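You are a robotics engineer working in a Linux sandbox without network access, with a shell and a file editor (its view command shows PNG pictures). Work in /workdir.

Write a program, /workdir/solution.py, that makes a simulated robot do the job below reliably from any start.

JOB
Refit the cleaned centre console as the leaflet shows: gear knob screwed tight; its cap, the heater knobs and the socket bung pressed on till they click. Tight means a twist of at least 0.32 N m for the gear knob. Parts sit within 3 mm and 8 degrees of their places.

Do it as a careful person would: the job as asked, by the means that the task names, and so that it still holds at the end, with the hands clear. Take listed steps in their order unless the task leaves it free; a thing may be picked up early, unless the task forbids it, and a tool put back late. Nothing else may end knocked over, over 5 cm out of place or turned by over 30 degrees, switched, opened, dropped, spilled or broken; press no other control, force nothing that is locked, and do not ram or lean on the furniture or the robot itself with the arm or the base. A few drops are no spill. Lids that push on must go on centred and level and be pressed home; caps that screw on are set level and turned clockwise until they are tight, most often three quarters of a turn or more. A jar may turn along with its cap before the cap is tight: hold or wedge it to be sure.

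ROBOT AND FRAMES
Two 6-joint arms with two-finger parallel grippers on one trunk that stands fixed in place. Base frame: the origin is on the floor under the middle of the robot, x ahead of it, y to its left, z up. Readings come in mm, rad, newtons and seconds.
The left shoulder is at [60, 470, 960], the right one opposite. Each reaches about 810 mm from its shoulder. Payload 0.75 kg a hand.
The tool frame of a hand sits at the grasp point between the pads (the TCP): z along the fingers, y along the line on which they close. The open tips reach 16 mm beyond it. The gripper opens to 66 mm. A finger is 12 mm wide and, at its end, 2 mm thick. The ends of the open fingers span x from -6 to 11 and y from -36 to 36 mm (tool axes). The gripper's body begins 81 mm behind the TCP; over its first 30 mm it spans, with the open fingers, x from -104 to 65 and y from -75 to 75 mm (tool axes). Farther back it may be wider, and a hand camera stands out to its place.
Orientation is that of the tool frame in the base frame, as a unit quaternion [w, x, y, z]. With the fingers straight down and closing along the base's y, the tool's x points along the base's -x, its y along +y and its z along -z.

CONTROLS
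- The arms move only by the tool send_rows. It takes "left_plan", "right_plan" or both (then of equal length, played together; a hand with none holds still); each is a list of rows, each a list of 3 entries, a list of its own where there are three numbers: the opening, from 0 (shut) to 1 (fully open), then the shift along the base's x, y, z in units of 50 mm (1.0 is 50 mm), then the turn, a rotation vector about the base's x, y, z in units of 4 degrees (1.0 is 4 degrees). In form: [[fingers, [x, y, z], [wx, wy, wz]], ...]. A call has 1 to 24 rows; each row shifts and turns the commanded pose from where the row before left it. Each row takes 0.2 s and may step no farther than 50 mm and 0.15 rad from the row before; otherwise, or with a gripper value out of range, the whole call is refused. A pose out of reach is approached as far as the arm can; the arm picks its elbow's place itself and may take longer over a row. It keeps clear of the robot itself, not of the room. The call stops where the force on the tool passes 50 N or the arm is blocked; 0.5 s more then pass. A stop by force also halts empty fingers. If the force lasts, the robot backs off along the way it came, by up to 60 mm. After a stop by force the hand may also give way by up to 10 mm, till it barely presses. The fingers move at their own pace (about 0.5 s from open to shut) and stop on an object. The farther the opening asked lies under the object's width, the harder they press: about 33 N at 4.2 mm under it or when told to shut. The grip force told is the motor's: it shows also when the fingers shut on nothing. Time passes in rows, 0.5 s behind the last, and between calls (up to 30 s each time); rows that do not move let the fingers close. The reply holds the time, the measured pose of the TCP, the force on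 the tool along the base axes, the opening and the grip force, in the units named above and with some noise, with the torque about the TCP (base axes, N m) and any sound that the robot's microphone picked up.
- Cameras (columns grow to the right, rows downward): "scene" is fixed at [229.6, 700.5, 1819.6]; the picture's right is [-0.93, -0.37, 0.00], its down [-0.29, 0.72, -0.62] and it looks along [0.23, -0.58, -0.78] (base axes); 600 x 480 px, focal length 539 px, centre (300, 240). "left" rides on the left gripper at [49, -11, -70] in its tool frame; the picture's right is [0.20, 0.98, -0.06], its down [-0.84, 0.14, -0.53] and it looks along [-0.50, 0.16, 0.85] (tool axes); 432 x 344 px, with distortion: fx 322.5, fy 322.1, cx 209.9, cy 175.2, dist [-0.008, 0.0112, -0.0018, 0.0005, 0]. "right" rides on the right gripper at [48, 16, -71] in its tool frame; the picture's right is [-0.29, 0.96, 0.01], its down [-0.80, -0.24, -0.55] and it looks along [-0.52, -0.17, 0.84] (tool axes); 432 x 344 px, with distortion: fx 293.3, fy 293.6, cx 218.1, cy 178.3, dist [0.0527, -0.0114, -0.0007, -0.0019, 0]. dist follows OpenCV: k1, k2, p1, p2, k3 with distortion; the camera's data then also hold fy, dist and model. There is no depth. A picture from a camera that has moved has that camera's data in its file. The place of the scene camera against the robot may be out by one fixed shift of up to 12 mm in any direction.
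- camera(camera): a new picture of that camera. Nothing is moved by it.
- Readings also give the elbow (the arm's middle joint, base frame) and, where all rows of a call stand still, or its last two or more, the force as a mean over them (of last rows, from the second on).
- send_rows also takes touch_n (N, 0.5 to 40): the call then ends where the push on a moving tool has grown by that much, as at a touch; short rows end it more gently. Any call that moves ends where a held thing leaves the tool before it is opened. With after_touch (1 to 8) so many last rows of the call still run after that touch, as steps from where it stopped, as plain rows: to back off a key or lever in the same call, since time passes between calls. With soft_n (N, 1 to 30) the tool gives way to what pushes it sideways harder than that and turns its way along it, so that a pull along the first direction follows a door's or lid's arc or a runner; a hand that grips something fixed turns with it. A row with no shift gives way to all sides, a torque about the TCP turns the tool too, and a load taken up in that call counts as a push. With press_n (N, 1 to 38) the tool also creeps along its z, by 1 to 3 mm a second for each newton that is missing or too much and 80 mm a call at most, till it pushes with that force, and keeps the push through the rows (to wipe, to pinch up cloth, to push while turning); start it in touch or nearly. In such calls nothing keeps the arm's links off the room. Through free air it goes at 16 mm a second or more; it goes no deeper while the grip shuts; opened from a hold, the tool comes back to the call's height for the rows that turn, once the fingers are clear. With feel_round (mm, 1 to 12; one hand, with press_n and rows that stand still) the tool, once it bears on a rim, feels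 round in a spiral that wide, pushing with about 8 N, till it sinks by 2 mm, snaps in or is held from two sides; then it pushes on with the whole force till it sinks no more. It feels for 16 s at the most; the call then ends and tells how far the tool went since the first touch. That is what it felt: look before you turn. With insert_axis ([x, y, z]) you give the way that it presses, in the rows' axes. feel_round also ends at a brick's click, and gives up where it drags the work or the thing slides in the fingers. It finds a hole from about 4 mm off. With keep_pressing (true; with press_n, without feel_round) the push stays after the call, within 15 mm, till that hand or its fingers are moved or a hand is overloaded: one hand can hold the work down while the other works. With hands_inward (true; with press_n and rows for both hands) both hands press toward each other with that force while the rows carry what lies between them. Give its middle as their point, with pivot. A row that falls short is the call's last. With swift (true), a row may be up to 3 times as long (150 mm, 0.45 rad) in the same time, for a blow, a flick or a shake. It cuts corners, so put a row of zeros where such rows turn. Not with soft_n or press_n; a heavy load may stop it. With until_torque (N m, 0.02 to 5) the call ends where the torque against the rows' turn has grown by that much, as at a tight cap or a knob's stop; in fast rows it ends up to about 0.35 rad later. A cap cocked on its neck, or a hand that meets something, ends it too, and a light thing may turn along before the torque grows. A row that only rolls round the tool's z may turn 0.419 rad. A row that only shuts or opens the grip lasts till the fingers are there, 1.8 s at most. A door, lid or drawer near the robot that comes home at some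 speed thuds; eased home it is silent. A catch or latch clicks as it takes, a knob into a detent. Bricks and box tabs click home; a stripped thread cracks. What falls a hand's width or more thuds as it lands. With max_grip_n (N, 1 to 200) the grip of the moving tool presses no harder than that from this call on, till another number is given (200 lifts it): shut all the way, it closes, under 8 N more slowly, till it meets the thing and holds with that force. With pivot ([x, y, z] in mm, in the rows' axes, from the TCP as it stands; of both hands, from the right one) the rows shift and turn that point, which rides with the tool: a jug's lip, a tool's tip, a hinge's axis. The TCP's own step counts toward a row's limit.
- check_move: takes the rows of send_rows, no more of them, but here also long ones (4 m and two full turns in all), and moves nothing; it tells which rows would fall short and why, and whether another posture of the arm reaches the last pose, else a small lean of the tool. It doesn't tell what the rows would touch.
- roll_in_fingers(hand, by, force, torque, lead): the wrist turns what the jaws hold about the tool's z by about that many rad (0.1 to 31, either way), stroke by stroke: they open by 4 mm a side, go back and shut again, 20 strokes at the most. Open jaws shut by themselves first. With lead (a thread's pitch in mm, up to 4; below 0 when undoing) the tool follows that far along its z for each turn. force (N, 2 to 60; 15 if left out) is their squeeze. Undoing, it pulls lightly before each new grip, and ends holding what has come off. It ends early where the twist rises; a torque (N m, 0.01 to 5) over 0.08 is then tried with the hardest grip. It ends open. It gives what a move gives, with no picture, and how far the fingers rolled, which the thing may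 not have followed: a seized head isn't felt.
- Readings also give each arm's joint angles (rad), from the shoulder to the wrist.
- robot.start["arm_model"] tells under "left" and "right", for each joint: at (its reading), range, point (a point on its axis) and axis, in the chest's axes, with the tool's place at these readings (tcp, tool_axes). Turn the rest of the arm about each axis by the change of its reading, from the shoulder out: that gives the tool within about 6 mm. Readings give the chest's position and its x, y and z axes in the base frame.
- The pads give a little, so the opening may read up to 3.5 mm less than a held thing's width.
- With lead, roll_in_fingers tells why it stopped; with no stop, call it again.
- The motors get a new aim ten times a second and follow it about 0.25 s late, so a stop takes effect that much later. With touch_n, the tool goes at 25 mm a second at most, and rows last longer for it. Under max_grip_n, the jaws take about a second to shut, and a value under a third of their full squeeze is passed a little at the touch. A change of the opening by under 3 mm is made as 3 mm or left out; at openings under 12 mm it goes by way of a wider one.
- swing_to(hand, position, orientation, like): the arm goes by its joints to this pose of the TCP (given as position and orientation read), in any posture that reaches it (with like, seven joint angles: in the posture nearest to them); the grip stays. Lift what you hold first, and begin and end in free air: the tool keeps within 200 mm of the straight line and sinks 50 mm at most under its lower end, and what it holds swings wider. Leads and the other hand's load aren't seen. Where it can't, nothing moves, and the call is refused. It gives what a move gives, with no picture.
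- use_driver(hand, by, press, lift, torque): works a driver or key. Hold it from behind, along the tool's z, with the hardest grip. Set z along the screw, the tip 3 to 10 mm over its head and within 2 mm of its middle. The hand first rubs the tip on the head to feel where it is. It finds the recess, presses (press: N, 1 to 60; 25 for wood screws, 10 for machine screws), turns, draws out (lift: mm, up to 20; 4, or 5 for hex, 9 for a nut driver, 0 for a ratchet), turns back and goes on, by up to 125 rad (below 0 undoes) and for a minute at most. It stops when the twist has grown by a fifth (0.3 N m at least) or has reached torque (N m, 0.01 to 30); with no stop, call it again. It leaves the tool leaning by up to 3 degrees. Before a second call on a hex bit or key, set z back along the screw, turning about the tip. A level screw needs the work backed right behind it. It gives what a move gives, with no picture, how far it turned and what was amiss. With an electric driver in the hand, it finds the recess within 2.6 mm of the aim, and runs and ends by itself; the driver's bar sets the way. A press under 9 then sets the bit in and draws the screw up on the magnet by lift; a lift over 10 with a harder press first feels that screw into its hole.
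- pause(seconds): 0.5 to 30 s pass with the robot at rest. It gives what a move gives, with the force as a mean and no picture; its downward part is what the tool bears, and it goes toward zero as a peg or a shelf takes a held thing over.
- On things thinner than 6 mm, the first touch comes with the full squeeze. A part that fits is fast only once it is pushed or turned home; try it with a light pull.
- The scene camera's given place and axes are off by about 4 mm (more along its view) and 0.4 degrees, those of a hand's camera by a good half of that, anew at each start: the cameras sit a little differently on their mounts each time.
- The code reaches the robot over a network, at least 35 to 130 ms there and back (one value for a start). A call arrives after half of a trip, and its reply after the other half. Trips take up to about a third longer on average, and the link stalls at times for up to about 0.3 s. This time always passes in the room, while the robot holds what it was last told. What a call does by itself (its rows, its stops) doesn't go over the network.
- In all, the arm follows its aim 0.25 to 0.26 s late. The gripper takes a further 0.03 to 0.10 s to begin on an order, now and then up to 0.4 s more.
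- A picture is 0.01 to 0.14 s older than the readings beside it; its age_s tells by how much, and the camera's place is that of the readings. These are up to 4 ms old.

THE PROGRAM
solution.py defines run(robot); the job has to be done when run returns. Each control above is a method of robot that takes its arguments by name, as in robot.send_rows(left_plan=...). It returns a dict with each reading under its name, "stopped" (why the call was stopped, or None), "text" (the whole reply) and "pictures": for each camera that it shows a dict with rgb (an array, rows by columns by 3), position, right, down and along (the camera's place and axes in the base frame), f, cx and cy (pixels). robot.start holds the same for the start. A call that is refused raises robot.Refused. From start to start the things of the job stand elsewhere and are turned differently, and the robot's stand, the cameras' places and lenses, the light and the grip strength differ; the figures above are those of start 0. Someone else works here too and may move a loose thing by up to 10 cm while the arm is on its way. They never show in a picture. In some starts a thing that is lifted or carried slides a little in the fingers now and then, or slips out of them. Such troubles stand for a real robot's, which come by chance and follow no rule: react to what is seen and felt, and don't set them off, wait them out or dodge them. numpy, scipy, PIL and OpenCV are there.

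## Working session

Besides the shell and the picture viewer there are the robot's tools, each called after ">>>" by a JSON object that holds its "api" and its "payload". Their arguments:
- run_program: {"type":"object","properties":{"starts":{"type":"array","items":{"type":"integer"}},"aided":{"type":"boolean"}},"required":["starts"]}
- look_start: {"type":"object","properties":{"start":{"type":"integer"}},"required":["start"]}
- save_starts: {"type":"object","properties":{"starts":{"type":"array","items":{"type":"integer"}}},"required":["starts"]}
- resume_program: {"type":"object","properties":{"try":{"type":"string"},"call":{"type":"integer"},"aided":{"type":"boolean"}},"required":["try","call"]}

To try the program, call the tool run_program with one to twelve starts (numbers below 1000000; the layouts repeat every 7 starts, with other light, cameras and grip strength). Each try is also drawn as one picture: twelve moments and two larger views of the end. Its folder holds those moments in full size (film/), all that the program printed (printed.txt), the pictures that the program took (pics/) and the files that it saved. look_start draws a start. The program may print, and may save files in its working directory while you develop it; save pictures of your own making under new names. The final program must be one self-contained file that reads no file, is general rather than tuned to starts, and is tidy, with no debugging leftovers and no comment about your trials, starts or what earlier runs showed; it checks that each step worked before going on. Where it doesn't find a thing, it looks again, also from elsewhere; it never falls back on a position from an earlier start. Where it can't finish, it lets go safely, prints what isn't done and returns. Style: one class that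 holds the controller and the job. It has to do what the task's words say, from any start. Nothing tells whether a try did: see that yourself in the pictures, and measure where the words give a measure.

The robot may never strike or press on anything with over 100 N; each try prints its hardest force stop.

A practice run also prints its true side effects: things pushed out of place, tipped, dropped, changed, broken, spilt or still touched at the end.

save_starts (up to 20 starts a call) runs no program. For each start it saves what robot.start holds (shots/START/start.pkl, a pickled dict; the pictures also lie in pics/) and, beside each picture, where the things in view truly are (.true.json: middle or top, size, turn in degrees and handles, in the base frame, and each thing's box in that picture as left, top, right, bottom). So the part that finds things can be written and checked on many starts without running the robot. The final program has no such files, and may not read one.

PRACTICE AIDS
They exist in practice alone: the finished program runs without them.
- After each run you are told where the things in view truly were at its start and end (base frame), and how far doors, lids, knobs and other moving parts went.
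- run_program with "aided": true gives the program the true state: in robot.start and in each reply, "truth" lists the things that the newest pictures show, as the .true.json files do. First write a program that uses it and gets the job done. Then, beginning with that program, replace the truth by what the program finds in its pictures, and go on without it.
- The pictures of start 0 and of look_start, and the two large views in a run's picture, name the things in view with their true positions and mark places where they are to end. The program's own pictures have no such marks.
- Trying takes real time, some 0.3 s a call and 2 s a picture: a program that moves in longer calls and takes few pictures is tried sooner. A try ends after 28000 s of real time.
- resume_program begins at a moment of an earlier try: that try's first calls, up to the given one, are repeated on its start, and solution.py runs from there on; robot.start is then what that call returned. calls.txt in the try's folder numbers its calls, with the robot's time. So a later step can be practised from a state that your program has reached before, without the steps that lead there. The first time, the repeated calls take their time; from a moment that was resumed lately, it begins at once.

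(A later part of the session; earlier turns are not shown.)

```bash
cd /workdir; cat src/n_survey.py
```

```text
    # ------------------------------------------------------------ finding things

    def viewpoint(self, hand, point, distance, turn=0, lean=-15):
        """A pose from which a hand's camera looks at a point, as steeply as the arm's reach allows."""
        balls, blocks, eye = gripper_balls(FULL_GAP), self.obstacles() + [self.bench(40)], self.mount(hand)[:3, 3]
        for extra, lean in itertools.product((0, 60, 150, 300), range(lean, 46, 3)):
            pose = leaning_tool((0, 0, 0), bearing(hand, point) + turn * DEG, lean * DEG)
            pose[:3, 3] = point - carry(pose, eye + unit([20, 0, 0] - eye) * (distance + extra))
            if self.reaches(hand, pose) and self.room(pose, balls, blocks) > 20:
                return pose
        return None

    def look_at(self, hand, point, distance, **how):
        pose = self.viewpoint(hand, point, distance, **how)
        if pose is not None:
            self.travel(hand, pose)
        return self.look(hand)

    def overviews(self, first):
        """The given view and then, one by one, views of the bench's middle from both hands."""
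        yield first
        for y, (hand, shoulder) in itertools.product((0.4, 0.1), SHOULDERS.items()):
            self.travel(hand, leaning_tool((340, y * shoulder[1], 1070), -np.sign(shoulder[1]) * 1.7 * y, 5 * DEG))
            yield self.look(hand)

    def find_console(self, first):
        """Sets the first estimate of the console's place and of the scale."""
        places = grid(BENCH_MIDDLE + CONSOLE_HEIGHT * UP, (180, 300), 7)
        for view in self.overviews(first):
            for yaw in (-90, 90):
                fits = []
                for size in (0.94, 1.0, 1.06):
                    outline, rests = scaled(console_outline, size), [turn_z((yaw + turn) * DEG) for turn in range(-44, 45, 4)]
                    fits += [(fit_edges(view, outline, inverse(view.pose) @ pose, spread(40, 40, 40, 1, 1, 3), (8, 5, 3, 2)), size)
                             for pose in best_places([view], outline, rests, places, 3, 2)]
                fit, size = max(fits, key=lambda item: item[0].count * item[0].support)
                if fit.support > 0.62 and fit.seen > 0.4:
                    pose, gain = settled(view, view.pose @ fit.pose @ shift(z=-CONSOLE_HEIGHT * size), BENCH_MIDDLE[2])
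                    self.first_estimate[30:] = *pose[:3, 3] + CONSOLE_HEIGHT * size * gain * UP, yaw_of(pose), size * gain
                    self.estimate = self.first_estimate.copy()
                    return
        raise RuntimeError("the console was not found")

    def calibrate(self, hand):
        """Looks at the console from several postures, which tells how the arm's readings are off."""
        end = min((-1, 1), key=lambda side: norm(self.on_console(100 * side)[:3, 3] - SHOULDERS[hand]))
        count = 0
        for x, distance, turn, lean, gap in ((130, 230, 0, 0, 66), (150, 150, 50, 0, 44), (150, 150, -50, 0, 66),
                                             (90, 230, 0, 25, 34), (110, 200, 25, 10, 66), (110, 200, -25, 10, 66)):
            self.arms[hand].gap = gap
            point = self.on_console(end * x)[:3, 3]
            count += self.sight_console(self.look_at(hand, point, distance if count else 280, turn=turn, lean=lean))
            if count == 4:
                break
        self.arms[hand].gap = FULL_GAP
        if count < 3:
            raise RuntimeError(f"the {hand} hand's camera could not measure the console")

    def place_scene_camera(self, view):
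        """Corrects the scene camera's pose so that it sees the console where the hands measured it."""
        fit = best_fit(view, scaled(console_outline, self.scale), [inverse(view.pose) @ self.on_console()],
                       spread(30, 30, 20, 0.5, 0.5, 0.7), 40)
        if fit.support > 0.6:
            view.pose = self.on_console() @ inverse(fit.pose)

    def find_leaflet(self, first):
        """The leaflet's pose and scale; from then on the hands keep clear of it."""
        places = grid(self.on_console(0, 0, -CONSOLE_HEIGHT)[:3, 3] + [250, 0, 0], (230, 330), 7)
        rests = [turn_z(yaw * DEG) @ LEAFLET_SLOPE for yaw in range(-134, -45, 4)]
        for view in self.overviews(first):
            fit = max((fit_edges(view, rigid(LEAFLET_EDGES), inverse(view.pose) @ pose, spread(30, 30, 30, 1.5, 3, 2), (8, 6, 4, 2))
                       for pose in best_places([view], rigid(LEAFLET_EDGES), rests, places, 3, 4)), key=lambda f: f.count)
            if fit.support > 0.6 and fit.seen > 0.4:
                pose, size = settled(view, view.pose @ fit.pose, self.table)
                for up in range(0, int(LEAFLET_HEIGHT * size), 25):
                    foot = shift(*carry(pose, (0, up, 0))) @ turn_z(yaw_of(pose))
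                    self.fixtures.append(block(foot @ shift(y=30), (LEAFLET_HALF * size + 3, 30), foot[2, 3] + 20))
                self.screens.append(carry(pose, LEAFLET_EDGES[:, :3] * size))
                return pose, size
        raise RuntimeError("the leaflet was not found")

    def nearer_hands(self, point):
        return sorted(self.arms, key=lambda hand: norm(point - SHOULDERS[hand]))

    def read_leaflet(self, leaflet, size):
        """The colours that the leaflet's view from above shows in the switch holes."""
        middle = shift(*PLAN_MIDDLE * size)
        point, doubt = (leaflet @ middle)[:3, 3], adjoint(middle) @ spread(15, 15, 15, 2, 2, 2) @ adjoint(middle).T
        faces = size * np.array([oblong(x, y, 0, 2.9, 3.5, 0, 1)[:, :3] for x, y in PLAN_SWITCHES])
        for hand, (distance, turn) in itertools.product(self.nearer_hands(point), ((170, 0), (220, -15), (280, 15))):
            view = self.look_at(hand, point, distance, turn=turn, lean=21)
            poses = [inverse(view.pose) @ leaflet @ shift(z=depth) for depth in (0, -10, 10, -20, 20)]
            fit = best_fit(view, scaled(rigid(PLAN_EDGES), size), poses, doubt, 60, 4)
            pixels = project(view, carry(fit.pose, faces))
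            if fit.support > 0.65 and usable(view, pixels).all():
                return np.median(sample(view.rgb, pixels), axis=1)
        raise RuntimeError("the leaflet could not be read")

    def bench_places(self, pitch):
        """Points of the bench round the console where nothing is known to stand."""
        places = carry(self.on_console(z=-CONSOLE_HEIGHT), grid((0, 40, 0), (560, 300), pitch))
        reach = np.min([norm((places - shoulder)[:, :2], axis=1) for shoulder in SHOULDERS.values()], axis=0)
        return places[(reach < 790) & (places[:, 0] > 220) & (block_distances(self.obstacles(), places + UP) > 8 + pitch / 2)]

    def scan(self, hand, point, distance=300, **how):
        """A look at the bench round a point, without the console and the leaflet; notes where it shows bare bench."""
        view = self.look_at(hand, point, distance, **how)
        view.range = 560
        body = RIM_EDGES[:, :3] * self.scale
        for screen in self.screens + [carry(self.on_console(), np.vstack([body, body - CONSOLE_HEIGHT * self.scale * UP]))]:
            blot(view, view.free, carry(inverse(view.pose), screen), 2)
        red, green, blue = np.moveaxis(view.soft / self.grey(hand), 2, 0)
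        places, bare = self.bench_places(10), (green > 0.5) & (green > 0.88 * np.maximum(red, blue))
        self.ground = np.vstack([self.ground, places[margins(view, places, [bare])[0] > 10]])
        return view

    def rate(self, views, kind, pose):
        """A thing of some kind near a pose: where exactly it stands, its colour and how well it fits the views."""
        outline, doubt = part_outline(kind, self.scale), doubt_of(kind, spread(4, 4, 1.5, 0.3, 0.3, 8))
        thing, fits = Record(kind=kind, pose=pose, colour=np.zeros(3), score=0), []
        for view in views:
            poses = [inverse(view.pose) @ pose @ turn_z(turn * DEG) for turn in ([0] if kind.round else (0, -5, 5))]
            if usable(view, project(view, poses[0][:3, 3])) and norm(poses[0][:3, 3]) < view.range:
                fits.append((view, best_fit(view, outline, poses, doubt, 6, 1, reaches=(4, 2))))
        weights = np.array([fit.seen * (fit.seen > 0.5) * (300 / norm(fit.pose[:3, 3])) ** 2 for _, fit in fits])
        supports = weights * [fit.support for _, fit in fits]
        if supports.any():
            view, fit = fits[supports.argmax()]
            thing.pose, thing.score = upright(view.pose @ fit.pose), supports.sum() / (weights.sum() + 0.08)
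            thing.colour = np.average([self.colour(view, kind, fit.pose) for view, fit in fits], axis=0, weights=supports)
        return thing

    def candidates(self, views, kind, places, count):
        """The likeliest things of one kind among some places."""
        rests = [turn_z(yaw_of(self.on_console()) + turn * DEG) for turn in ([0] if kind.round else np.arange(-82.5, 90, 15))]
        poses = best_places(views, part_outline(kind, self.scale), rests, places, 2, count)
        return [self.rate(views, kind, pose @ turn) for pose in poses for turn in kind.lookalikes]

    def share(self, parts, things):
        """Pairs of a part and a thing that may be it, each at a spot of its own, such that they match best in all."""
        things, spots = sorted(things, key=lambda thing: -thing.score), {}
        for thing in things:
            spots.setdefault(next(n for n, other in enumerate(things) if self.overlap(thing, other)), []).append(thing)
        choices = [[next((thing for thing in spot if thing.kind is part.kind and self.looks_like(part, thing.colour)
                          and not self.clashes(part, thing.pose)), Record(score=0)) for spot in spots.values()] for part in parts]
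        gains = np.array([[max(thing.score - POSSIBLE, 0) for thing in row] for row in choices])
        return [(parts[row], choices[row][column]) for row, column in zip(*linear_sum_assignment(-gains)) if gains[row, column]]

    def identify(self, views):
        """Finds lost parts in some views, with a closer look at those in doubt."""
        bench, lost, things = self.bench_places(3.5), [part for part in self.parts if part.lost], []
        bench = bench[depth_inside(self.ground, bench) > -5]
        for kind in KINDS:
            count = sum(part.kind is kind for part in lost)
            places = bench[busy(views, bench + kind.height * UP, kind.half.max() + 6)] if count else []
            if len(places):
                things += self.candidates(views, kind, places, 2 * count + 5)
        checked = []
        while doubtful := [thing for _, thing in self.share(lost, things) if thing.score < SURE and id(thing) not in checked]:
            point = doubtful[0].pose[:3, 3]
            views = views + [self.scan(self.nearer_hands(point)[0], point, 200)]
            for thing in [thing for thing in things if self.overlap(thing, doubtful[0])]:
                vars(thing).update(vars(self.rate(views, thing.kind, thing.pose)))
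                checked.append(id(thing))
        for part, thing in self.share(lost, [thing for thing in things if thing.score > LIKELY]):
            part.pose, part.lost = thing.pose, False
            part.colour = thing.colour if part.colour is None else part.colour

    def search_bench(self):
        """Looks over the whole bench round the console, then again from other sides, till no part is missing."""
        for turn in (0, 30, -30):
            views = []
            for hand in self.arms:
                unseen = np.array([place for place in self.bench_places(35) if self.nearer_hands(place)[0] == hand])
                while len(unseen):
                    distances = norm(unseen[:, None] - unseen, axis=2)
                    best = np.maximum(120 - distances, 0).sum(1).argmax()
                    views.append(self.scan(hand, unseen[best], turn=turn))
                    unseen = unseen[(margins(views[-1], unseen + 15 * UP, [True])[0] < 15) & (distances[best] > 60)]
            self.identify(views)
            if not any(part.lost for part in self.parts):
                return

    def search(self, part):
        """Looks for a part that is not where it was: near by at first, then everywhere."""
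        point, views = np.array([*part.pose[:2, 3], self.table]), []
        hand = self.nearer_hands(point)[0]
        for offsets in ([(0, 0)], [(0, 70), (70, 0), (0, -70), (-70, 0)]):
            views += [self.scan(hand, point + (x, y, 0)) for x, y in offsets]
            self.identify(views)
            if not part.lost:
                return
        self.search_bench()
        if part.lost:
            raise RuntimeError(f"the {part.name} was not found")

    def survey(self):
        """Calibrates the arms, finds all parts and reads where the switches go."""
        for hand in self.arms:
            self.park(hand)
        overview = make_view(self.robot.camera(camera="scene")["pictures"]["scene"])
        self.find_console(overview)
        for hand in self.arms:
            self.calibrate(hand)
        self.place_scene_camera(overview)
        wanted = self.read_leaflet(*self.find_leaflet(overview))
        self.parts = [Record(step=step, name=kind.name, kind=kind, seat=seat, pose=self.on_console(), colour=None, lost=True,
                             fitted=False) for step, parts in enumerate(STEPS) for kind, *seat in parts]
        self.search_bench()
        switches = self.parts[:len(wanted)]
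        if any(switch.lost for switch in switches):
            raise RuntimeError("not all switches were found")
        for name, hole, index in zip(COLOUR_NAMES, colour_order(wanted), colour_order([switch.colour for switch in switches])):
            self.parts[hole] = switches[index]
            switches[index].name, switches[index].seat[:2] = name + " switch", SWITCH_HOLES[hole]
```

```bash
cd /workdir; cat src/o_work.py
```

```text
    # ------------------------------------------------------------ handling parts

    def standoff(self, hand, pose):
        """A pose behind a grip, with room for the open fingers, from which the camera sees the part well."""
        back, balls, blocks = pose @ shift(12, 0, -48), gripper_balls(FULL_GAP), self.obstacles()
        back = back @ turn_y(max(0.25 - self.angles_for(hand, back)[4], 0) / 2)
        poses = [self.raised(hand, back, back[2, 3] + lift) for lift in (0, 10, 20, 40, 70)]
        return next((pose for pose in poses if self.room(pose, balls, blocks) > 12), poses[-1])

    def take(self, hand, part, grip):
        """Goes in from the standoff and grips a part; tells whether it got there."""
        self.arms[hand].gap, goal = grip.loose, part.pose @ grip.pose
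        if self.glide(hand, goal @ shift(z=-20 - part.kind.bite)) and self.creep(hand, goal, goal[:3, 2]):
            self.close_on(hand, part, grip)
            return True
        self.let_go(hand)
        return False

    def pick(self, part, move):
        """Takes a part and lifts it; tells whether it is in the hand."""
        hand, planned = move.hand, part.pose
        self.arms[hand].gap = FULL_GAP
        if not self.travel(hand, self.standoff(hand, part.pose @ move.grip.pose)):
            return False
        part.lost = not self.measure(self.look(hand), part, spread(8, 8, 1, 0.4, 0.4, 6), 40)
        moved = norm(as_step(inverse(planned) @ part.pose) * [1, 1, 1, 60, 60, 60]) > 12
        if part.lost or moved or not self.take(hand, part, move.grip):
            return False
        start = self.tool(hand)
        if self.glide(hand, self.raised(hand, start, start[2, 3] + 20)) and self.check_hold(hand):
            return True
        self.glide(hand, start)
        self.let_go(hand)
        return False

    def close_on(self, hand, part, grip):
        """Shuts the fingers, which centre the part and set it square between them."""
        arm = self.arms[hand]
        self.set_gap(hand, grip.firm)
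        contact = inverse(grip.pose) @ grip.contact
        off = as_step(inverse(self.tool(hand) @ contact) @ part.pose @ grip.contact) * [1, 0, 1, 0, 1, len(part.kind.widths) == 1]
        arm.part, arm.grip, arm.origin = part, grip, part.pose
        arm.hold = contact @ as_pose(off) @ inverse(grip.contact)

    def let_go(self, hand):
        """Stops pushing, frees the part and draws the fingers back."""
        arm = self.arms[hand]
        self.ease(hand)
        pose = self.tool(hand)
        if arm.part:
            arm.part.pose = pose @ arm.hold
            self.set_gap(hand, arm.grip.loose if arm.part.kind.hollow else max(arm.grip.loose, self.gap(hand) + 10))
            arm.part = None
        self.glide(hand, pose @ shift(z=-40))
        arm.gap = FULL_GAP
        self.glide(hand, self.standoff(hand, pose), pace=5)

    def sink(self, hand, goal, point, entry):
        """Lowers the tool, slowly at the entry and at the end, till it is there or held up; gives the height that is left."""
        left, aside = self.miss(hand, goal, -UP, point)
        stalled = 0
        while left > -1 and stalled < 6 and self.push(hand) < 11:
            length = 8 if 10 < left < entry - 6 else 3.5
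            if not self.nudge(hand, -UP, length, -0.5 * aside * (norm(aside) > (0.5 if left > entry - 2 else 1.5))):
                break
            before, (left, aside) = left, self.miss(hand, goal, -UP, point)
            stalled = stalled + length if before - left < 0.25 * length else 0
        return left

    def insert(self, hand, goal, entry):
        """Brings the held part down into its seat, stirring it where it catches; gives the height that is left.

        A part that has entered is stirred only a little, for it would drag the console along.
        """
        foot = carry(self.arms[hand].hold, self.arms[hand].part.kind.mouth * UP / 2)
        self.creep(hand, shift(z=entry + 2.5) @ goal, -UP, foot)
        left, radius = self.sink(hand, goal, foot, entry), 1.5
        while entry and left > 2.2 and radius < (5 if left > entry - 2.5 else 3):
            self.stir(hand, radius)
            before, left, radius = left, self.miss(hand, goal, -UP, foot)[0], radius + 1
            if before - left > 1.5:
                left = self.sink(hand, goal, foot, left + 4)
                radius = 1.5 if before - left > 5 else radius
        return left

    def press_home(self, hand, depth, hardest):
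        """Presses down harder and harder, at last with stirring, till the part clicks, has gone this far or stays put."""
        rest, start = self.arms[hand].command, self.tool(hand)[2, 3]
        force = sunk = 0
        while sunk < depth and not self.clicked:
            at_limit = max(force - 12, self.push(hand)) > hardest
            done = self.stir(hand, 2.5) if at_limit else self.lean_on(hand, shift(z=-sunk) @ rest, force)
            before, sunk = sunk, max(sunk, start - self.tool(hand)[2, 3])
            if not done or at_limit and sunk - before < 0.7:
                return
            force += 4 * (sunk - before < 2 and not at_limit)

    def press_again(self, hand, part, grip, proud):
        """Presses on the middle of a part with the shut fingers; an open one is gripped for it instead."""
        if part.kind.open:
            if not self.take(hand, part, grip):
                return
        else:
            top, corner = carry(part.pose, part.kind.height * self.scale * UP), np.array([8 if grip.lean else 3, 0, 16])
            goal = leaning_tool(top, bearing(hand, top), grip.lean) @ shift(*-corner)
            self.set_gap(hand, 0)
            self.travel(hand, self.raised(hand, goal, goal[2, 3] + 15))
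            self.creep(hand, shift(z=3) @ goal, -UP, corner)
            self.sink(hand, shift(z=-proud - 3) @ goal, corner, 0)
        self.press_home(hand, proud + 5, HARD_PRESS)
        self.let_go(hand)

    def confirm(self, view, kind, pose):
        """The best fit of a part on the console that stays close to a pose."""
        outline, doubt = part_outline(kind, self.scale, True), doubt_of(kind, spread(1, 1, 1.2, 1, 1, 2))
        pose = inverse(view.pose) @ pose
        return max(fit_edges(view, outline, pose, doubt, (3, 2, 2)), fit_edges(view, outline, pose, doubt),
                   best_fit(view, outline, [pose], doubt, 8, reaches=(3, 2)), key=lambda fit: fit.support)

    def inspect(self, hand, part):
        """Looks where a part that was let go has come to rest; gives its height over its seat, if it is square to that."""
        view, kind = self.look(hand), part.kind
        self.watch_console(view)
        seat = self.on_console(*part.seat)
        seat = seat @ turn_z(yaw_of(inverse(seat) @ part.pose) * kind.round)
        poses = [inverse(view.pose) @ part.pose @ as_pose([0, 0, 0, x, y, 0]) for x in (0, -0.2, 0.2) for y in (0, -0.2, 0.2)]
        other = best_fit(view, part_outline(kind, self.scale, True), poses, doubt_of(kind, spread(3, 3, 5, 8, 8, 6)), 40, 4)
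        home = self.confirm(view, kind, seat)
        lead = other.support - home.support
        if 0.03 < lead < 0.2 and np.abs(self.skin(part, other.pose) - self.skin(part, home.pose)).max() > 2:
            second = self.glance(hand, carry(seat, kind.sunk * UP), 170, 20)
            self.sight_console(second)
            lead += self.confirm(second, kind, view.pose @ other.pose).support - self.confirm(second, kind, seat).support
        fit = other if lead > 0.08 else home
        part.pose, part.lost = view.pose @ fit.pose, fit.support < 0.5
        off = as_step(inverse(seat) @ part.pose)
        return off[2] if not part.lost and norm(off[:2]) < 3.5 and norm(off[3:]) < 7 * DEG else np.inf

    def see_home(self, hand, part, grip):
        """Checks a part that was let go on its seat, and presses it down if it stands proud; tells whether it is home."""
        for presses in range(3):
            proud = self.inspect(hand, part)
            if self.clicked and proud < 5 or part.kind.fit != "click" and proud < 2:
                return True
            if proud > part.kind.entry + 3 * (not part.kind.open) or presses == 2:
                return False
            self.press_again(hand, part, grip, proud)

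    def put_back(self, hand):
        """Returns the held part to where it was taken."""
        arm, pose = self.arms[hand], self.tool(hand)
        self.glide(hand, self.raised(hand, pose, pose[2, 3] + 2 * arm.part.kind.mouth))
        level = arm.origin @ inverse(arm.hold)
        goal = level if self.feasible(hand, level) else arm.origin @ arm.grip.pose
        self.hop(hand, self.raised(hand, goal, goal[2, 3] + 20))
        self.insert(hand, goal, 0)
        self.unload(hand)
        self.let_go(hand)

    def put(self, part, move):
        """Takes the held part to the end of its move and leaves it there; tells whether it is fitted."""
        hand, arm, kind = move.hand, self.arms[move.hand], part.kind
        relative = inverse(self.on_console()) @ move.end

        def above(height):
            return shift(z=height) @ self.on_console() @ relative @ inverse(arm.hold)

        self.sounds, entry, height = "", move.entry, move.height
        self.travel(hand, self.raised(hand, above(height + 25), 0))
        for _ in range(3):
            view = self.holds(hand) and self.glide(hand, above(height + 12)) and self.check_hold(hand)
            if view and height == move.height > 0:
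                self.watch_console(view)
            if not self.holds(hand):
                self.let_go(hand)
                part.pose, part.lost = move.end, True
                return move.entry and self.see_home(hand, part, move.grip)
            if not view or not self.feasible(hand, above(entry + 4)):
                self.put_back(hand)
                return False
            self.glide(hand, above(entry + 10))
            left = self.insert(hand, above(0), entry)
            if left < (entry - 2 if kind.hollow or kind.fit == "click" else 3.2) or not entry:
                break
            entry = height = min(entry, max(left + 2, kind.sunk * self.scale))
        if not move.entry:
            self.unload(hand)
            self.let_go(hand)
            part.pose = move.end
            return False
        if kind.fit == "screw":
            return self.screw(hand, part)
        if left > move.entry - 2:
            self.put_back(hand)
            return False
        if kind.fit == "click" or left > 1.5:
            self.press_home(hand, left + (6 if kind.fit == "click" else 3), FIRM_PRESS)
        self.let_go(hand)
        return self.see_home(hand, part, move.grip)

    # ------------------------------------------------------------ screwing

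    def orbit(self, hand, pose, axis, direction):
        """Poses of the tool round an upright axis, 5 degrees apart, for as far as the arm goes with ease."""
        balls, blocks, poses = gripper_balls(FULL_GAP), self.fixtures, [pose]
        step = shift(*axis) @ turn_z(direction * 5 * DEG) @ shift(*-axis)
        limit = min(self.strain(hand, poses, balls, blocks), 3) + 0.6
        while len(poses) < 25 and self.strain(hand, [step @ poses[-1]], balls, blocks) < limit:
            poses.append(step @ poses[-1])
        return poses

    def stroke(self, hand, knob, torques):
        """Turns the held knob clockwise as far as the arm goes, noting the torques; tells whether it will go no farther.

        Once it resists, the steps are small and the hand bears down, which keeps the console from turning along.
        """
        arm, done = self.arms[hand], False
        waist = arm.grip.contact[:3, 3]
        axis = carry(self.tool(hand) @ arm.hold, waist)
        level = upright(self.tool(hand) @ arm.hold @ shift(*waist)) @ shift(*-waist)
        path = [self.angles_for(hand, pose) for pose in self.orbit(hand, level @ inverse(arm.hold), axis, -1)[1:]]
        while path and not done:
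            count, press = (1, 20) if torques[-1] > SNUG else (3, 7)
            if not self.follow(hand, path[:count], learn=0, press=press):
                break
            torques.append(self.readings[hand + "_ft_torque"][2])
            path, done = path[count:], torques[-1] > AMPLE or min(torques[-6:]) > SNUG
        knob.pose = shift(*carry(self.tool(hand) @ arm.hold, waist) - waist)
        return done

    def regrip(self, hand, knob, middle):
        """Opens, swings back round the knob from a middle grip and takes it again; tells whether it is held."""
        self.glide(hand, self.tool(hand), learn=0)
        self.set_gap(hand, FULL_GAP)
        self.arms[hand].part = None
        axis, pose = knob.pose[:3, 3], knob.pose @ middle.pose
        path = self.orbit(hand, pose, axis, -1)[12::-1] + self.orbit(hand, pose, axis, 1)[1:13]
        first = np.argmin([norm(as_step(inverse(self.tool(hand)) @ pose)[3:]) for pose in path])
        self.follow(hand, [self.angles_for(hand, pose) for pose in path[first:][-24:]], learn=0.4)
        self.measure(self.look(hand), knob, spread(2.5, 2.5, 2, 0.4, 0.4, 0), 14)
        knob.pose = shift(*knob.pose[:3, 3])
        grip = self.grip(knob.kind, middle.heading + yaw_of(path[-1] @ inverse(pose)), middle.lean)
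        self.creep(hand, knob.pose @ grip.pose, -UP, (3, 0, 3), within=1.2)
        self.close_on(hand, knob, grip)
        return self.holds(hand)

    def screw(self, hand, knob):
        """Turns the held gear knob, stroke by stroke; tells whether it ended tight and down on the collar."""
        axis = self.on_console(LEVER_X, 0, THREAD_START)[:3, 3]
        grips = [self.grip(knob.kind, bearing(hand, axis), lean * DEG) for lean in range(0, 45, 4)]
        middle = max(grips, key=lambda grip: min(len(self.orbit(hand, shift(*axis) @ grip.pose, axis, 1)), 10))
        torques = [0.0]
        for _ in range(90):
            if self.stroke(hand, knob, torques) or not self.regrip(hand, knob, middle):
                break
        drift = (knob.pose[:3, 3] - axis)[:2]
        self.estimate[30:32] += drift
        self.slide += 1 + norm(drift) / 2
        self.let_go(hand)
        proud = self.inspect(hand, knob)
        if proud < 3 and max(torques[-6:]) > TIGHT or proud > 9:
            return proud < 3
        raise RuntimeError("the gear knob would not screw down tight")

    # ------------------------------------------------------------ the job

    def neighbours(self, part, pose, distance):
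        """The other loose parts within a distance of a pose, nearest first."""
        others = sorted(self.parts, key=lambda other: norm((other.pose - pose)[:2, 3]))
        return [other for other in others
                if other is not part and not other.fitted and not other.lost and norm((other.pose - pose)[:2, 3]) < distance]

    def set_aside(self, part, crowded):
        """Sets a loose part down well away from a crowded place; tells whether a hand could try."""
        for spot in self.resting_spots(part):
            move = self.plan(part, part.pose, shift(*spot) @ turn_z(yaw_of(part.pose)))
            if move.hand and norm(spot - crowded[:3, 3]) > 120:
                if self.pick(part, move):
                    self.put(part, move)
                if part.lost:
                    self.search(part)
                return True
        return False

    def hemmed_in(self, part):
        """The loose parts that would be much harder to take once this one stands on its seat."""
        seat, costs = self.on_console(*part.seat), []
        others = self.neighbours(part, seat, 160)
        for pose in (seat, part.pose):
            part.pose = pose
            costs.append([self.plan(other, other.pose, other.pose).cost for other in others])
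        return [other for other, then, now in zip(others, *costs) if then > now + 2.5]

    def fit_part(self, part):
        """Brings a part to its seat, with a few more tries where something goes wrong."""
        for other in self.hemmed_in(part):
            self.set_aside(other, other.pose)
        for _ in range(12):
            if part.lost:
                self.search(part)
            move = self.route(part)
            if move.hand and self.pick(part, move) and self.put(part, move):
                part.fitted = True
                return
            if not move.hand and not any(self.set_aside(other, part.pose) for other in self.neighbours(part, part.pose, 120)):
                raise RuntimeError(f"no hand can take the {part.name} where it lies")
        raise RuntimeError(f"the {part.name} would not go home")

    def refit(self):
        """Does the leaflet's steps in their order, as far as they can be done."""
        try:
            self.survey()
            for part in self.parts:
                self.fit_part(part)
        except (RuntimeError, self.robot.Refused) as reason:
            left = [part.name for part in self.parts if not part.fitted] or ["all parts"]
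            print(f"Stopped because {reason}. Not fitted: {', '.join(left)}.")
        for hand, arm in self.arms.items():
            if arm.part:
                self.put_back(hand)
            self.park(hand)


def run(robot):
    ConsoleFitter(robot).refit()
```

```bash
cd /workdir; cat src/a_math.py src/b_shapes.py src/d_things.py
```

```text
import functools
import itertools
from types import SimpleNamespace as Record

import cv2
import numpy as np
from scipy.optimize import linear_sum_assignment
from scipy.spatial import ConvexHull
from scipy.spatial.transform import Rotation

# ---------------------------------------------------------------- poses (4 x 4, mm and rad)

DEG = np.pi / 180
UP = np.array([0.0, 0.0, 1.0])
FINGERS_DOWN = np.diag([-1.0, 1.0, -1.0, 1.0])
norm = np.linalg.norm


def shift(x=0.0, y=0.0, z=0.0):
    pose = np.eye(4)
    pose[:3, 3] = x, y, z
    return pose


def turn_z(angle):
    c, s = np.cos(angle), np.sin(angle)
    return np.array([[c, -s, 0, 0], [s, c, 0, 0], [0, 0, 1, 0], [0, 0, 0, 1.0]])


def turn_y(angle):
    c, s = np.cos(angle), np.sin(angle)
    return np.array([[c, 0, s, 0], [0, 1, 0, 0], [-s, 0, c, 0], [0, 0, 0, 1.0]])


def as_pose(step):
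    """The pose given by a shift and a rotation vector."""
    pose = shift(*step[:3])
    pose[:3, :3] = cv2.Rodrigues(np.array(step[3:6], float))[0]
    return pose


def as_step(pose):
    """The shift and the rotation vector of a pose."""
    m = pose[:3, :3]
    axis = np.array([m[2, 1] - m[1, 2], m[0, 2] - m[2, 0], m[1, 0] - m[0, 1]]) / 2
    sine, cosine = norm(axis), (np.trace(m) - 1) / 2
    if cosine < -0.9:
        return np.concatenate([pose[:3, 3], Rotation.from_matrix(m).as_rotvec()])
    return np.concatenate([pose[:3, 3], axis * (np.arctan2(sine, cosine) / sine if sine > 1e-9 else 1.0)])


def inverse(pose):
    back = np.eye(4)
    back[:3, :3] = pose[:3, :3].T
    back[:3, 3] = -pose[:3, 3] @ pose[:3, :3]
    return back


def carry(pose, points):
    return np.asarray(points, float) @ pose[:3, :3].T + pose[:3, 3]


def adjoint(pose):
    """Takes a small step in the pose's own frame to the same step in the outer frame."""
    m = np.zeros((6, 6))
    m[:3, :3] = m[3:, 3:] = pose[:3, :3]
    m[:3, 3:] = np.cross(pose[:3, 3], pose[:3, :3].T).T
    return m


def blend(first, second, share):
    """The pose that share of the straight way from the first to the second."""
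    return first @ as_pose(as_step(inverse(first) @ second) * share)


def yaw_of(pose):
    return np.arctan2(pose[1, 0] - pose[0, 1], pose[0, 0] + pose[1, 1])


def upright(pose):
    return shift(*pose[:3, 3]) @ turn_z(yaw_of(pose))


def lean_of(pose):
    return np.arccos(np.clip(pose[2, 2], -1, 1))


def wrap(angle, period=2 * np.pi):
    return (angle + period / 2) % period - period / 2


def unit(vectors):
    return vectors / np.maximum(norm(vectors, axis=-1, keepdims=True), 1e-9)


def spread(*sigmas):
    """Covariance from three deviations in mm and three in degrees."""
    return np.diag((np.array(sigmas, float) * [1, 1, 1, DEG, DEG, DEG]) ** 2)


def scatter(pose, covariance, count):
    """Poses that are strewn round a pose."""
    return [pose @ as_pose(step) for step in np.random.default_rng(0).multivariate_normal(np.zeros(6), covariance, count)]


def grid(middle, half, pitch):
    """Level points in a rectangle round a middle."""
    x, y = np.meshgrid(*(np.arange(-reach, reach + 0.1, pitch) for reach in half))
    return np.column_stack([x.ravel(), y.ravel(), 0 * x.ravel()]) + middle


def depth_inside(area, points):
    """How far points lie inside the hull of an area's points, seen from above."""
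    sides = ConvexHull(area[:, :2]).equations
    return -(points[:, :2] @ sides[:, :2].T + sides[:, 2]).max(1)


# ---------------------------------------------------------------- outlines
# An edge row holds a point, its tangent, the brighter side (1: left of the tangent, -1: right, 0: either;
# doubled: the redder side) and a weight. Loops run anticlockwise seen from above, so their left is their inside.

def edge_rows(points, tangents, bright=0, weight=1.0):
    rows = np.empty((len(points), 8))
    rows[:, :3], rows[:, 3:6], rows[:, 6], rows[:, 7] = points, tangents, bright, weight
    return rows


def line(start, end, pitch=2.0, **style):
    start, end = np.array(start, float), np.array(end, float)
    count = max(2, round(norm(end - start) / pitch))
    return edge_rows(start + np.outer((np.arange(count) + 0.5) / count, end - start), unit(end - start), **style)


def polygon(corners, pitch, **style):
    return np.vstack([line((*start, 0), (*end, 0), pitch, **style) for start, end in zip(corners, corners[1:] + corners[:1])])


def circle(x, y, z, radius, count=40, **style):
    angle = (np.arange(count) + 0.5) * 2 * np.pi / count
    c, s = np.cos(angle), np.sin(angle)
    return edge_rows(np.column_stack([x + radius * c, y + radius * s, 0 * c + z]), np.column_stack([-s, c, 0 * c]), **style)


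def oblong(x, y, z, half_x, half_y, corner=0.0, pitch=2.0, **style):
    """A rectangle whose corners are rounded or, if they are small, left out."""
    a, b = half_x - corner, half_y - corner
    ends = (((half_x, -b), (half_x, b)), ((a, half_y), (-a, half_y)), ((-half_x, b), (-half_x, -b)), ((-a, -half_y), (a, -half_y)))
    rows = [line((*start, 0), (*end, 0), pitch, **style) for start, end in ends]
    if corner > 3:
        arcs = circle(0, 0, 0, corner, 4 * max(1, round(1.5 * corner / pitch)), **style)
        arcs[:, :2] += np.sign(arcs[:, :2]) * [a, b]
        rows.append(arcs)
    rows = np.vstack(rows)
    rows[:, :3] += x, y, z
    return rows


def outward(loop):
    return np.column_stack([loop[:, 4], -loop[:, 3], np.zeros(len(loop))])


def slant(loop, eye):
    """For each point of a level loop, how far the eye is outside it for each mm that it is above."""
    sight = eye - loop[:, :3]
    return (sight * outward(loop)).sum(1) / np.maximum(sight[:, 2], 1e-3)


def rod_sides(x, y, low, high, radius, eye, **style):
    """The two sides of an upright cylinder as seen from the eye."""
    towards = np.arctan2(eye[1] - y, eye[0] - x)
    half = np.arccos(min(radius / max(np.hypot(eye[0] - x, eye[1] - y), 1e-6), 1))
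    (x0, y0), (x1, y1) = ((x + radius * np.cos(a), y + radius * np.sin(a)) for a in (towards + half, towards - half))
    return np.vstack([line((x0, y0, low), (x0, y0, high), **style), line((x1, y1, high), (x1, y1, low), **style)])


def finger_outline(gap):
    """The outline of both fingers in the tool's frame, as the hand's camera sees it."""
    lines = (((-14.5, 3.46, -20), (-3.15, 0.33, 12)), ((-0.95, -0.07, 16), (5.25, -0.07, 16)),
             ((8.66, 3.25, 13), (13.53, 13.74, -11)))
    return np.vstack([line(*((x, side * (gap / 2 + y), z) for x, y, z in ends), pitch=1.2, bright=side)
                      for side in (-1, 1) for ends in lines])


def finger_hulls(gap):
    """Convex pieces in the tool's frame that cover the fingers and their feet."""
    finger = [(-1.73, 0, 16), (8.05, 0, 16), (8.05, 1.95, 16), (-1.73, 1.95, 16), (-31, 8, -66), (-31, 38, -66),
              (19, 5.2, -38), (19, 25.6, -38), (19, 8, -66), (19, 38, -66)]
    foot = [(x, y, z) for x, z in ((14, -28), (22, -33), (26, -43), (26, -62), (0, -62)) for y in (6.5, 30)]
    return [(np.array(piece, float) + [0, gap / 2, 0]) * [1, side, 1] for side in (-1, 1) for piece in (finger, foot)]


def make_solid(half_x, half_y, *profile, count=10):
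    """A profile of (radius, height, shade of the next face) swept round a rectangle, which may be a point.

    The profile runs outward along the bottom, up the outside and inward over the top; count: points to a side.
    """
    table = np.array(profile, float)
    corners, shade = table[:, :2], table[:-1, 2]
    run = unit(np.diff(corners, axis=0))
    ring = oblong(0, 0, 0, 1, 1, 0.1, 1.8 / count) if half_x else circle(0, 0, 0, 0, 4 * count)
    ring[:, :2] *= half_x, half_y
    section = np.zeros((260, 260), np.uint8)
    cv2.fillPoly(section, [np.rint((np.where(corners == 0, [-2, 0], corners) + 2) * 64).astype(np.int32)], 1, shift=4)
    return Record(core=np.array([half_x, half_y], float), corners=corners, shade=shade, ring=ring,
                  normals=np.column_stack([run[:, 1], -run[:, 0]]), section=cv2.erode(section, np.ones((3, 3))))


def swept(solid, corners):
    """Points all round a solid for each (radius, height)."""
    return solid.ring[:, :3] + corners[:, None, :1] * outward(solid.ring) + corners[:, None, 1:] * UP


def pierces(solid, points, directions):
    """Whether rays from points pass through a solid."""
    path = points[:, None] + np.geomspace(0.8, 70, 22)[:, None] * directions[:, None]
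    radius = norm(np.maximum(np.abs(path[..., :2]) - solid.core, 0), axis=-1)
    cell = np.clip(np.rint((np.stack([path[..., 2], radius]) + 2) * 4), 0, 259).astype(int)
    return solid.section[cell[0], cell[1]].any(1)


def solid_rings(solid, eye):
    """The level edges of a solid that show from the eye: rims, creases and changes of shade."""
    points = swept(solid, solid.corners[1:-1])
    sight = unit(eye - points)
    sight = np.stack([(sight * outward(solid.ring)).sum(-1), sight[..., 2]], -1)
    lower, upper = solid.normals[:-1, None], solid.normals[1:, None]
    lower_shows, upper_shows = (sight * lower).sum(-1), (sight * upper).sum(-1)
    bend = np.arctan2(lower[..., 0] * upper[..., 1] - lower[..., 1] * upper[..., 0], (lower * upper).sum(-1))
    step = np.diff(solid.shade)[:, None]
    rim = (lower_shows * upper_shows < 0) & (bend > 0)
    both = np.minimum(lower_shows, upper_shows) > 0.12
    painted = both & (np.abs(step) > 0.2)
    crease = both & ~painted & (np.abs(bend) > 40 * DEG)
    rows = np.empty(points.shape[:2] + (8,))
    rows[..., :3], rows[..., 3:6] = points, solid.ring[:, 3:6]
    rows[..., 6] = np.sign(np.where(rim, upper_shows, np.where(painted, step, upper[..., 1] - lower[..., 1])))
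    rows[..., 7] = np.where(crease, 0.3 * np.abs(bend), 1.0)
    shade = np.where(upper_shows > 0, solid.shade[1:, None], solid.shade[:-1, None])
    return rows[painted | crease], rows[rim], shade[rim]


def solid_sides(solid, eye):
    """The outline of a solid's flanks, with the solid to the left, and their shades."""
    rows, shades = [np.empty((0, 8))], []
    for low, high, (out, up), shade in zip(solid.corners, solid.corners[1:], solid.normals, solid.shade):
        if out < 0.3 or high[1] - low[1] < 3:
            continue
        for signs in ((1, 1), (-1, 1), (-1, -1), (1, -1)) if solid.core[0] else ((0, 0),):
            x, y = solid.core * signs
            cosine = (low[0] - up * (eye[2] - low[1]) / out) / max(np.hypot(eye[0] - x, eye[1] - y), 1e-6)
            for side in (1, -1) if abs(cosine) < 1 else ():
                angle = np.arctan2(eye[1] - y, eye[0] - x) + side * np.arccos(cosine)
                c, s = np.cos(angle), np.sin(angle)
                if c * signs[0] >= 0 and s * signs[1] >= 0:
                    rows.append(line(*((x + r * c, y + r * s, z) for r, z in (low, high)[::side]), pitch=2.5))
                    shades += [shade] * len(rows[-1])
    return np.vstack(rows), shades


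def solids_outline(solids, eye):
    """All edges of a part that show from the eye."""
    rows = []
    for solid in solids:
        inner, rims, rim_shades = solid_rings(solid, eye)
        sides, side_shades = solid_sides(solid, eye)
        outer, shades = np.vstack([rims, sides]), np.concatenate([rim_shades, side_shades])
        backed = pierces(solid, outer[:, :3], unit(outer[:, :3] - eye))
        outer[:, 6] *= np.select([backed, shades == DARK, shades == BROWN], [1, -1, 2])
        outer[:, 7] *= np.where(backed & (shades < MID), 0.4, 1)
        rows += [inner, outer]
    rows = np.vstack(rows)
    sight = unit(eye - rows[:, :3])
    return rows[~np.any([pierces(solid, rows[:, :3], sight) for solid in solids], axis=0)]


# ---------------------------------------------------------------- the console and its parts
# Sizes are nominal; one common scale is measured at run time. A part's frame is at the middle of its
# foot. The console's is at the middle of its top face, with x from the heater end to the cup end.

DARK, BROWN, MID, LIGHT = 0.1, 0.3, 0.5, 0.8
CONSOLE_HALF = np.array([200.0, 80.0])
CONSOLE_HEIGHT = 45.0
LEVER_X, LEVER_TOP = -35.0, 72.8
THREAD_START, THREAD_END = 68.6, 58.0
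HEATER_X, SPINDLE_Y, SPINDLE_TOP = -168.0, 50.0, 11.0
SWITCH_HOLES = [(x, y) for x in (-112.0, 42.0) for y in (42.0, 0.0, -42.0)]
CUP_HOLES = [(105.0, 38.0), (105.0, -38.0)]
COIN_X = 170.0
CHAMFER = 1.25
SNUG, TIGHT, AMPLE = 0.36, 0.55, 0.75  # torques as read, which include about 0.2 N m of the wrist's friction
FIRM_PRESS, HARD_PRESS = 38, 44
POSSIBLE, LIKELY, SURE = 0.48, 0.6, 0.75  # shares of an outline that lie on edges
COLOUR_NAMES = ("white", "red", "orange", "yellow", "green", "blue")


def make_kind(name, solids, widths, tips, flats=(), sunk=0.0, entry=None, mouth=0.0, fit="loose", bite=4.0, hollow=False):
    """A kind of part.

    widths: where it is held, across x and y; tips: height of the fingertips; flats: the headings (degrees) at which
    the fingers meet flat faces; sunk: how much of it its seat hides; entry: how far above its seat it first meets the
    console; mouth: how far it is over the lever by then; fit: loose, click or screw; bite: how far behind the tips
    the fingers bear on it; hollow: it would squash in a grip, so the fingers spread inside it.
    """
    half = np.max([solid.core + solid.corners[:, 0].max() for solid in solids], axis=0)
    crown = solids[-1]
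    top = crown.corners[:, 1].argmax()
    return Record(name=name, solids=solids, widths=widths, tips=tips, flats=flats, sunk=sunk, entry=entry or sunk,
                  mouth=mouth, fit=fit, bite=bite, hollow=hollow, half=half, height=crown.corners[top, 1],
                  round=half[0] == half[1], shade=crown.shade[top],
                  open=crown.corners[-1, 1] < crown.corners[top, 1], face=swept(crown, crown.corners[[top]] - [2, 0])[0],
                  lookalikes=[np.eye(4)] + [turn_z(90 * DEG)] * bool(1 < half.max() / half.min() < 1.5),
                  skin=np.vstack([swept(solid, solid.corners)[:, ::2].reshape(-1, 3) for solid in solids]))


SWITCH = make_kind("switch", [
    make_solid(10.9, 12.9, (0, CHAMFER, DARK), (0.1, CHAMFER, DARK), (0.1, 14.3, DARK), (0, 14.5, DARK)),
    make_solid(9, 11, (0, 14.5, MID), (1.6, 14.5, MID), (2, 15.2, MID), (2, 24.1, MID), (1.73, 25.1, MID), (1, 25.83, MID),
               (0.05, 26.1, MID), (0, 26.1, MID))],
    widths=(22, 26), tips=16, flats=range(0, 360, 90), sunk=14)
BUNG = make_kind("socket bung", [
    make_solid(0, 0, (0, 0, MID), (9.1, 0, MID), (10, 0.9, MID), (10, 15.1, DARK), (12.3, 15.1, DARK), (12.3, 27.7, DARK),
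               (10, 30, DARK), (7.6, 30, MID), (4.9, 30, DARK), (0, 30, DARK))],
    widths=(24,), tips=18, sunk=15.4, fit="click")
HEATER_KNOB = make_kind("heater knob", [
    make_solid(0, 0, (0, 0, DARK), (15.6, 0, DARK), (16.8, 1.2, DARK), (17.1, 14.6, LIGHT), (17.1, 18.2, DARK), (14.7, 20, DARK),
               (0, 20, DARK))],
    widths=(34,), tips=5, entry=SPINDLE_TOP, fit="click")
COIN_HOLDER = make_kind("coin holder", [
    make_solid(11.9, 44.7, (0, 0, BROWN), (2.6, 0, BROWN), (5, 5.2, BROWN), (5, 27.4, BROWN), (4.3, 27.6, BROWN),
               (2.4, 27.6, BROWN), (2.4, 4.2, BROWN), (2, 3.4, BROWN), (1.2, 3, BROWN), (0, 3, BROWN))],
    widths=(34, 100), tips=18, flats=range(0, 360, 90), sunk=16)
CUP_LINER = make_kind("cup liner", [
    make_solid(0, 0, (0, 0, DARK), (27.4, 0, DARK), (29, 1.6, DARK), (29, 44.2, LIGHT), (29, 47.3, DARK), (27.8, 47.4, DARK),
               (26.1, 47.4, DARK), (26.1, 7.4, DARK), (25.6, 6.4, DARK), (24.6, 5.9, DARK), (0, 5.9, DARK))],
    widths=(52,), tips=37, sunk=36, bite=10, hollow=True)
GAITER = make_kind("gaiter", [
    make_solid(39, 35, (0, 0, MID), (2.7, 0, MID), (2.7, 8.4, LIGHT), (0, 8.4, LIGHT), count=30),
    make_solid(0, 0, (0, 8.4, DARK), (34.8, 8.4, DARK), (29.2, 18.5, DARK), (20.5, 32, DARK), (12.8, 40.5, DARK),
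               (12.8, 54, DARK), (5.6, 54, DARK), (5.6, 10, DARK), (0, 10, DARK))],
    widths=(25.6,), tips=42, flats=range(15, 360, 30), sunk=6, entry=LEVER_TOP + 6 - 34, mouth=34)
COLLAR = make_kind("collar", [
    make_solid(0, 0, (5.3, 0, MID), (13.9, 0, MID), (15, 1.1, MID), (15, 9.5, LIGHT), (5.3, 9.5, DARK), (5.3, 0, DARK))],
    widths=(30,), tips=1.5, entry=LEVER_TOP - 48)
GEAR_KNOB = make_kind("gear knob", [
    make_solid(0, 0, (0, 0, DARK), (12.4, 0, DARK), (12.8, 0.4, DARK), (12.8, 8.6, DARK), (19.6, 18.3, DARK), (21.9, 25.5, DARK),
               (22, 35.7, DARK), (20.7, 39.3, DARK), (16.1, 46, DARK), (11.3, 46, DARK), (11.3, 39.3, DARK), (0, 39.3, DARK))],
    widths=(44,), tips=16, entry=LEVER_TOP - THREAD_START, fit="screw", bite=13)
KNOB_CAP = make_kind("knob cap", [
    make_solid(0, 0, (0, 0, MID), (7.1, 0, MID), (10, 2.9, MID), (10, 5.5, MID), (15, 5.5, MID), (15.5, 6, MID),
               (15.5, 13.4, LIGHT), (14.1, 15.1, LIGHT), (0, 15.1, LIGHT))],
    widths=(31,), tips=8, sunk=6, fit="click")
KINDS = (SWITCH, BUNG, HEATER_KNOB, COIN_HOLDER, CUP_LINER, GAITER, COLLAR, GEAR_KNOB, KNOB_CAP)

# The leaflet's steps in their order, each with its parts and their seats on the console.
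STEPS = ([(SWITCH, x, y, -SWITCH.sunk) for x, y in SWITCH_HOLES[:3]],
         [(SWITCH, x, y, -SWITCH.sunk) for x, y in SWITCH_HOLES[3:]],
         [(BUNG, HEATER_X, 0, -BUNG.sunk)] + [(HEATER_KNOB, HEATER_X, y, 0) for y in (SPINDLE_Y, -SPINDLE_Y)],
         [(CUP_LINER, x, y, -CUP_LINER.sunk) for x, y in CUP_HOLES] + [(COIN_HOLDER, COIN_X, 0, -COIN_HOLDER.sunk)],
         [(GAITER, LEVER_X, 0, -GAITER.sunk)],
         [(COLLAR, LEVER_X, 0, GAITER.height - GAITER.sunk)],
         [(GEAR_KNOB, LEVER_X, 0, THREAD_END)],
         [(KNOB_CAP, LEVER_X, 0, THREAD_END + GEAR_KNOB.height - KNOB_CAP.sunk)])

HOLE_EDGES = np.vstack([circle(HEATER_X, 0, 0, 10.3, 24, bright=-1), oblong(COIN_X, 0, 0, 17.75, 50.65, 1.5, 4, bright=-1),
                        oblong(LEVER_X, 0, 0, 43.1, 39.1, 1.5, 4, bright=-1, weight=0.5)]
                       + [oblong(x, y, 0, 11.55, 13.55, 1.5, 3, bright=-1) for x, y in SWITCH_HOLES]
                       + [circle(x, y, 0, 29.35, 48, bright=-1) for x, y in CUP_HOLES])
RIM_EDGES = oblong(0, 0, 0, *CONSOLE_HALF, 14, 5, weight=0.5)
DOT_EDGES = np.vstack([circle(HEATER_X + 21 * np.cos(angle), y + 21 * np.sin(angle), 0.2, 1.2, 4, weight=0.7)
                       for y in (-SPINDLE_Y, SPINDLE_Y) for angle in np.linspace(-25, 205, 8) * DEG])


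def console_outline(eye):
    """The edges of the empty console that show from the eye."""
    holes, rim = HOLE_EDGES.copy(), RIM_EDGES.copy()
    near_side = slant(holes, eye)[:, None] > 1
    holes[:, :3] += CHAMFER * np.where(near_side, outward(holes), -UP)
    rim[:, 6] = slant(rim, eye) > 0.1
    rows = [holes, rim, DOT_EDGES, rod_sides(LEVER_X, 0, 10, 70, 5, eye, weight=0.5)]
    for y in (-SPINDLE_Y, SPINDLE_Y):
        rows += [rod_sides(HEATER_X, y, 3, 10, 3.2, eye, weight=0.5), circle(HEATER_X, y, SPINDLE_TOP, 2.8, 10, bright=1, weight=0.5)]
    return np.vstack(rows)


def rigid(edges):
    return lambda eye: edges


def doubt_of(kind, covariance):
    """The covariance of a part's pose; the yaw of a round one cannot be seen and is left alone."""
    keep = np.array([1, 1, 1, 1, 1, not kind.round])
    return covariance * np.outer(keep, keep)


def scaled(outline, scale):
    return lambda eye: outline(eye / scale) * [scale, scale, scale, 1, 1, 1, 1, 1]


def part_outline(kind, scale, seated=False):
    def outline(eye):
        edges = solids_outline(kind.solids, eye)
        return edges[edges[:, 2] > kind.sunk + 0.4] if seated else edges
    return scaled(outline, scale)


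# The leaflet is a board on a stand. Its frame is at the middle of its lower edge, with y up the sheet.
LEAFLET_HALF, LEAFLET_HEIGHT = 216.5, 311.0
LEAFLET_SLOPE = as_pose([0, 0, 0, 60 * DEG, 0, 0])
PLAN_MIDDLE, PLAN_SCALE = np.array([126.8, 43.6]), 0.36
PLAN_SWITCHES = PLAN_MIDDLE + PLAN_SCALE * np.array(SWITCH_HOLES)
PLAN_RIM = oblong(*PLAN_MIDDLE, 0, *PLAN_SCALE * CONSOLE_HALF, 5, 4, bright=-1)
PLAN_EDGES = np.vstack([PLAN_RIM] + [oblong(x, y, 0, 3.9, 4.6, 1, bright=1, weight=0.5) for x, y in PLAN_SWITCHES])
LEAFLET_EDGES = np.vstack([PLAN_RIM, oblong(0, LEAFLET_HEIGHT / 2, 0, LEAFLET_HALF, LEAFLET_HEIGHT / 2, 0, 14, bright=1),
                           polygon([(-103, 42), (32, 10), (42, 59), (-94, 85)], 5, bright=-1),
                           polygon([(-208, 217), (-119, 198), (-113, 229), (-202, 246)], 5, bright=-1)])
```

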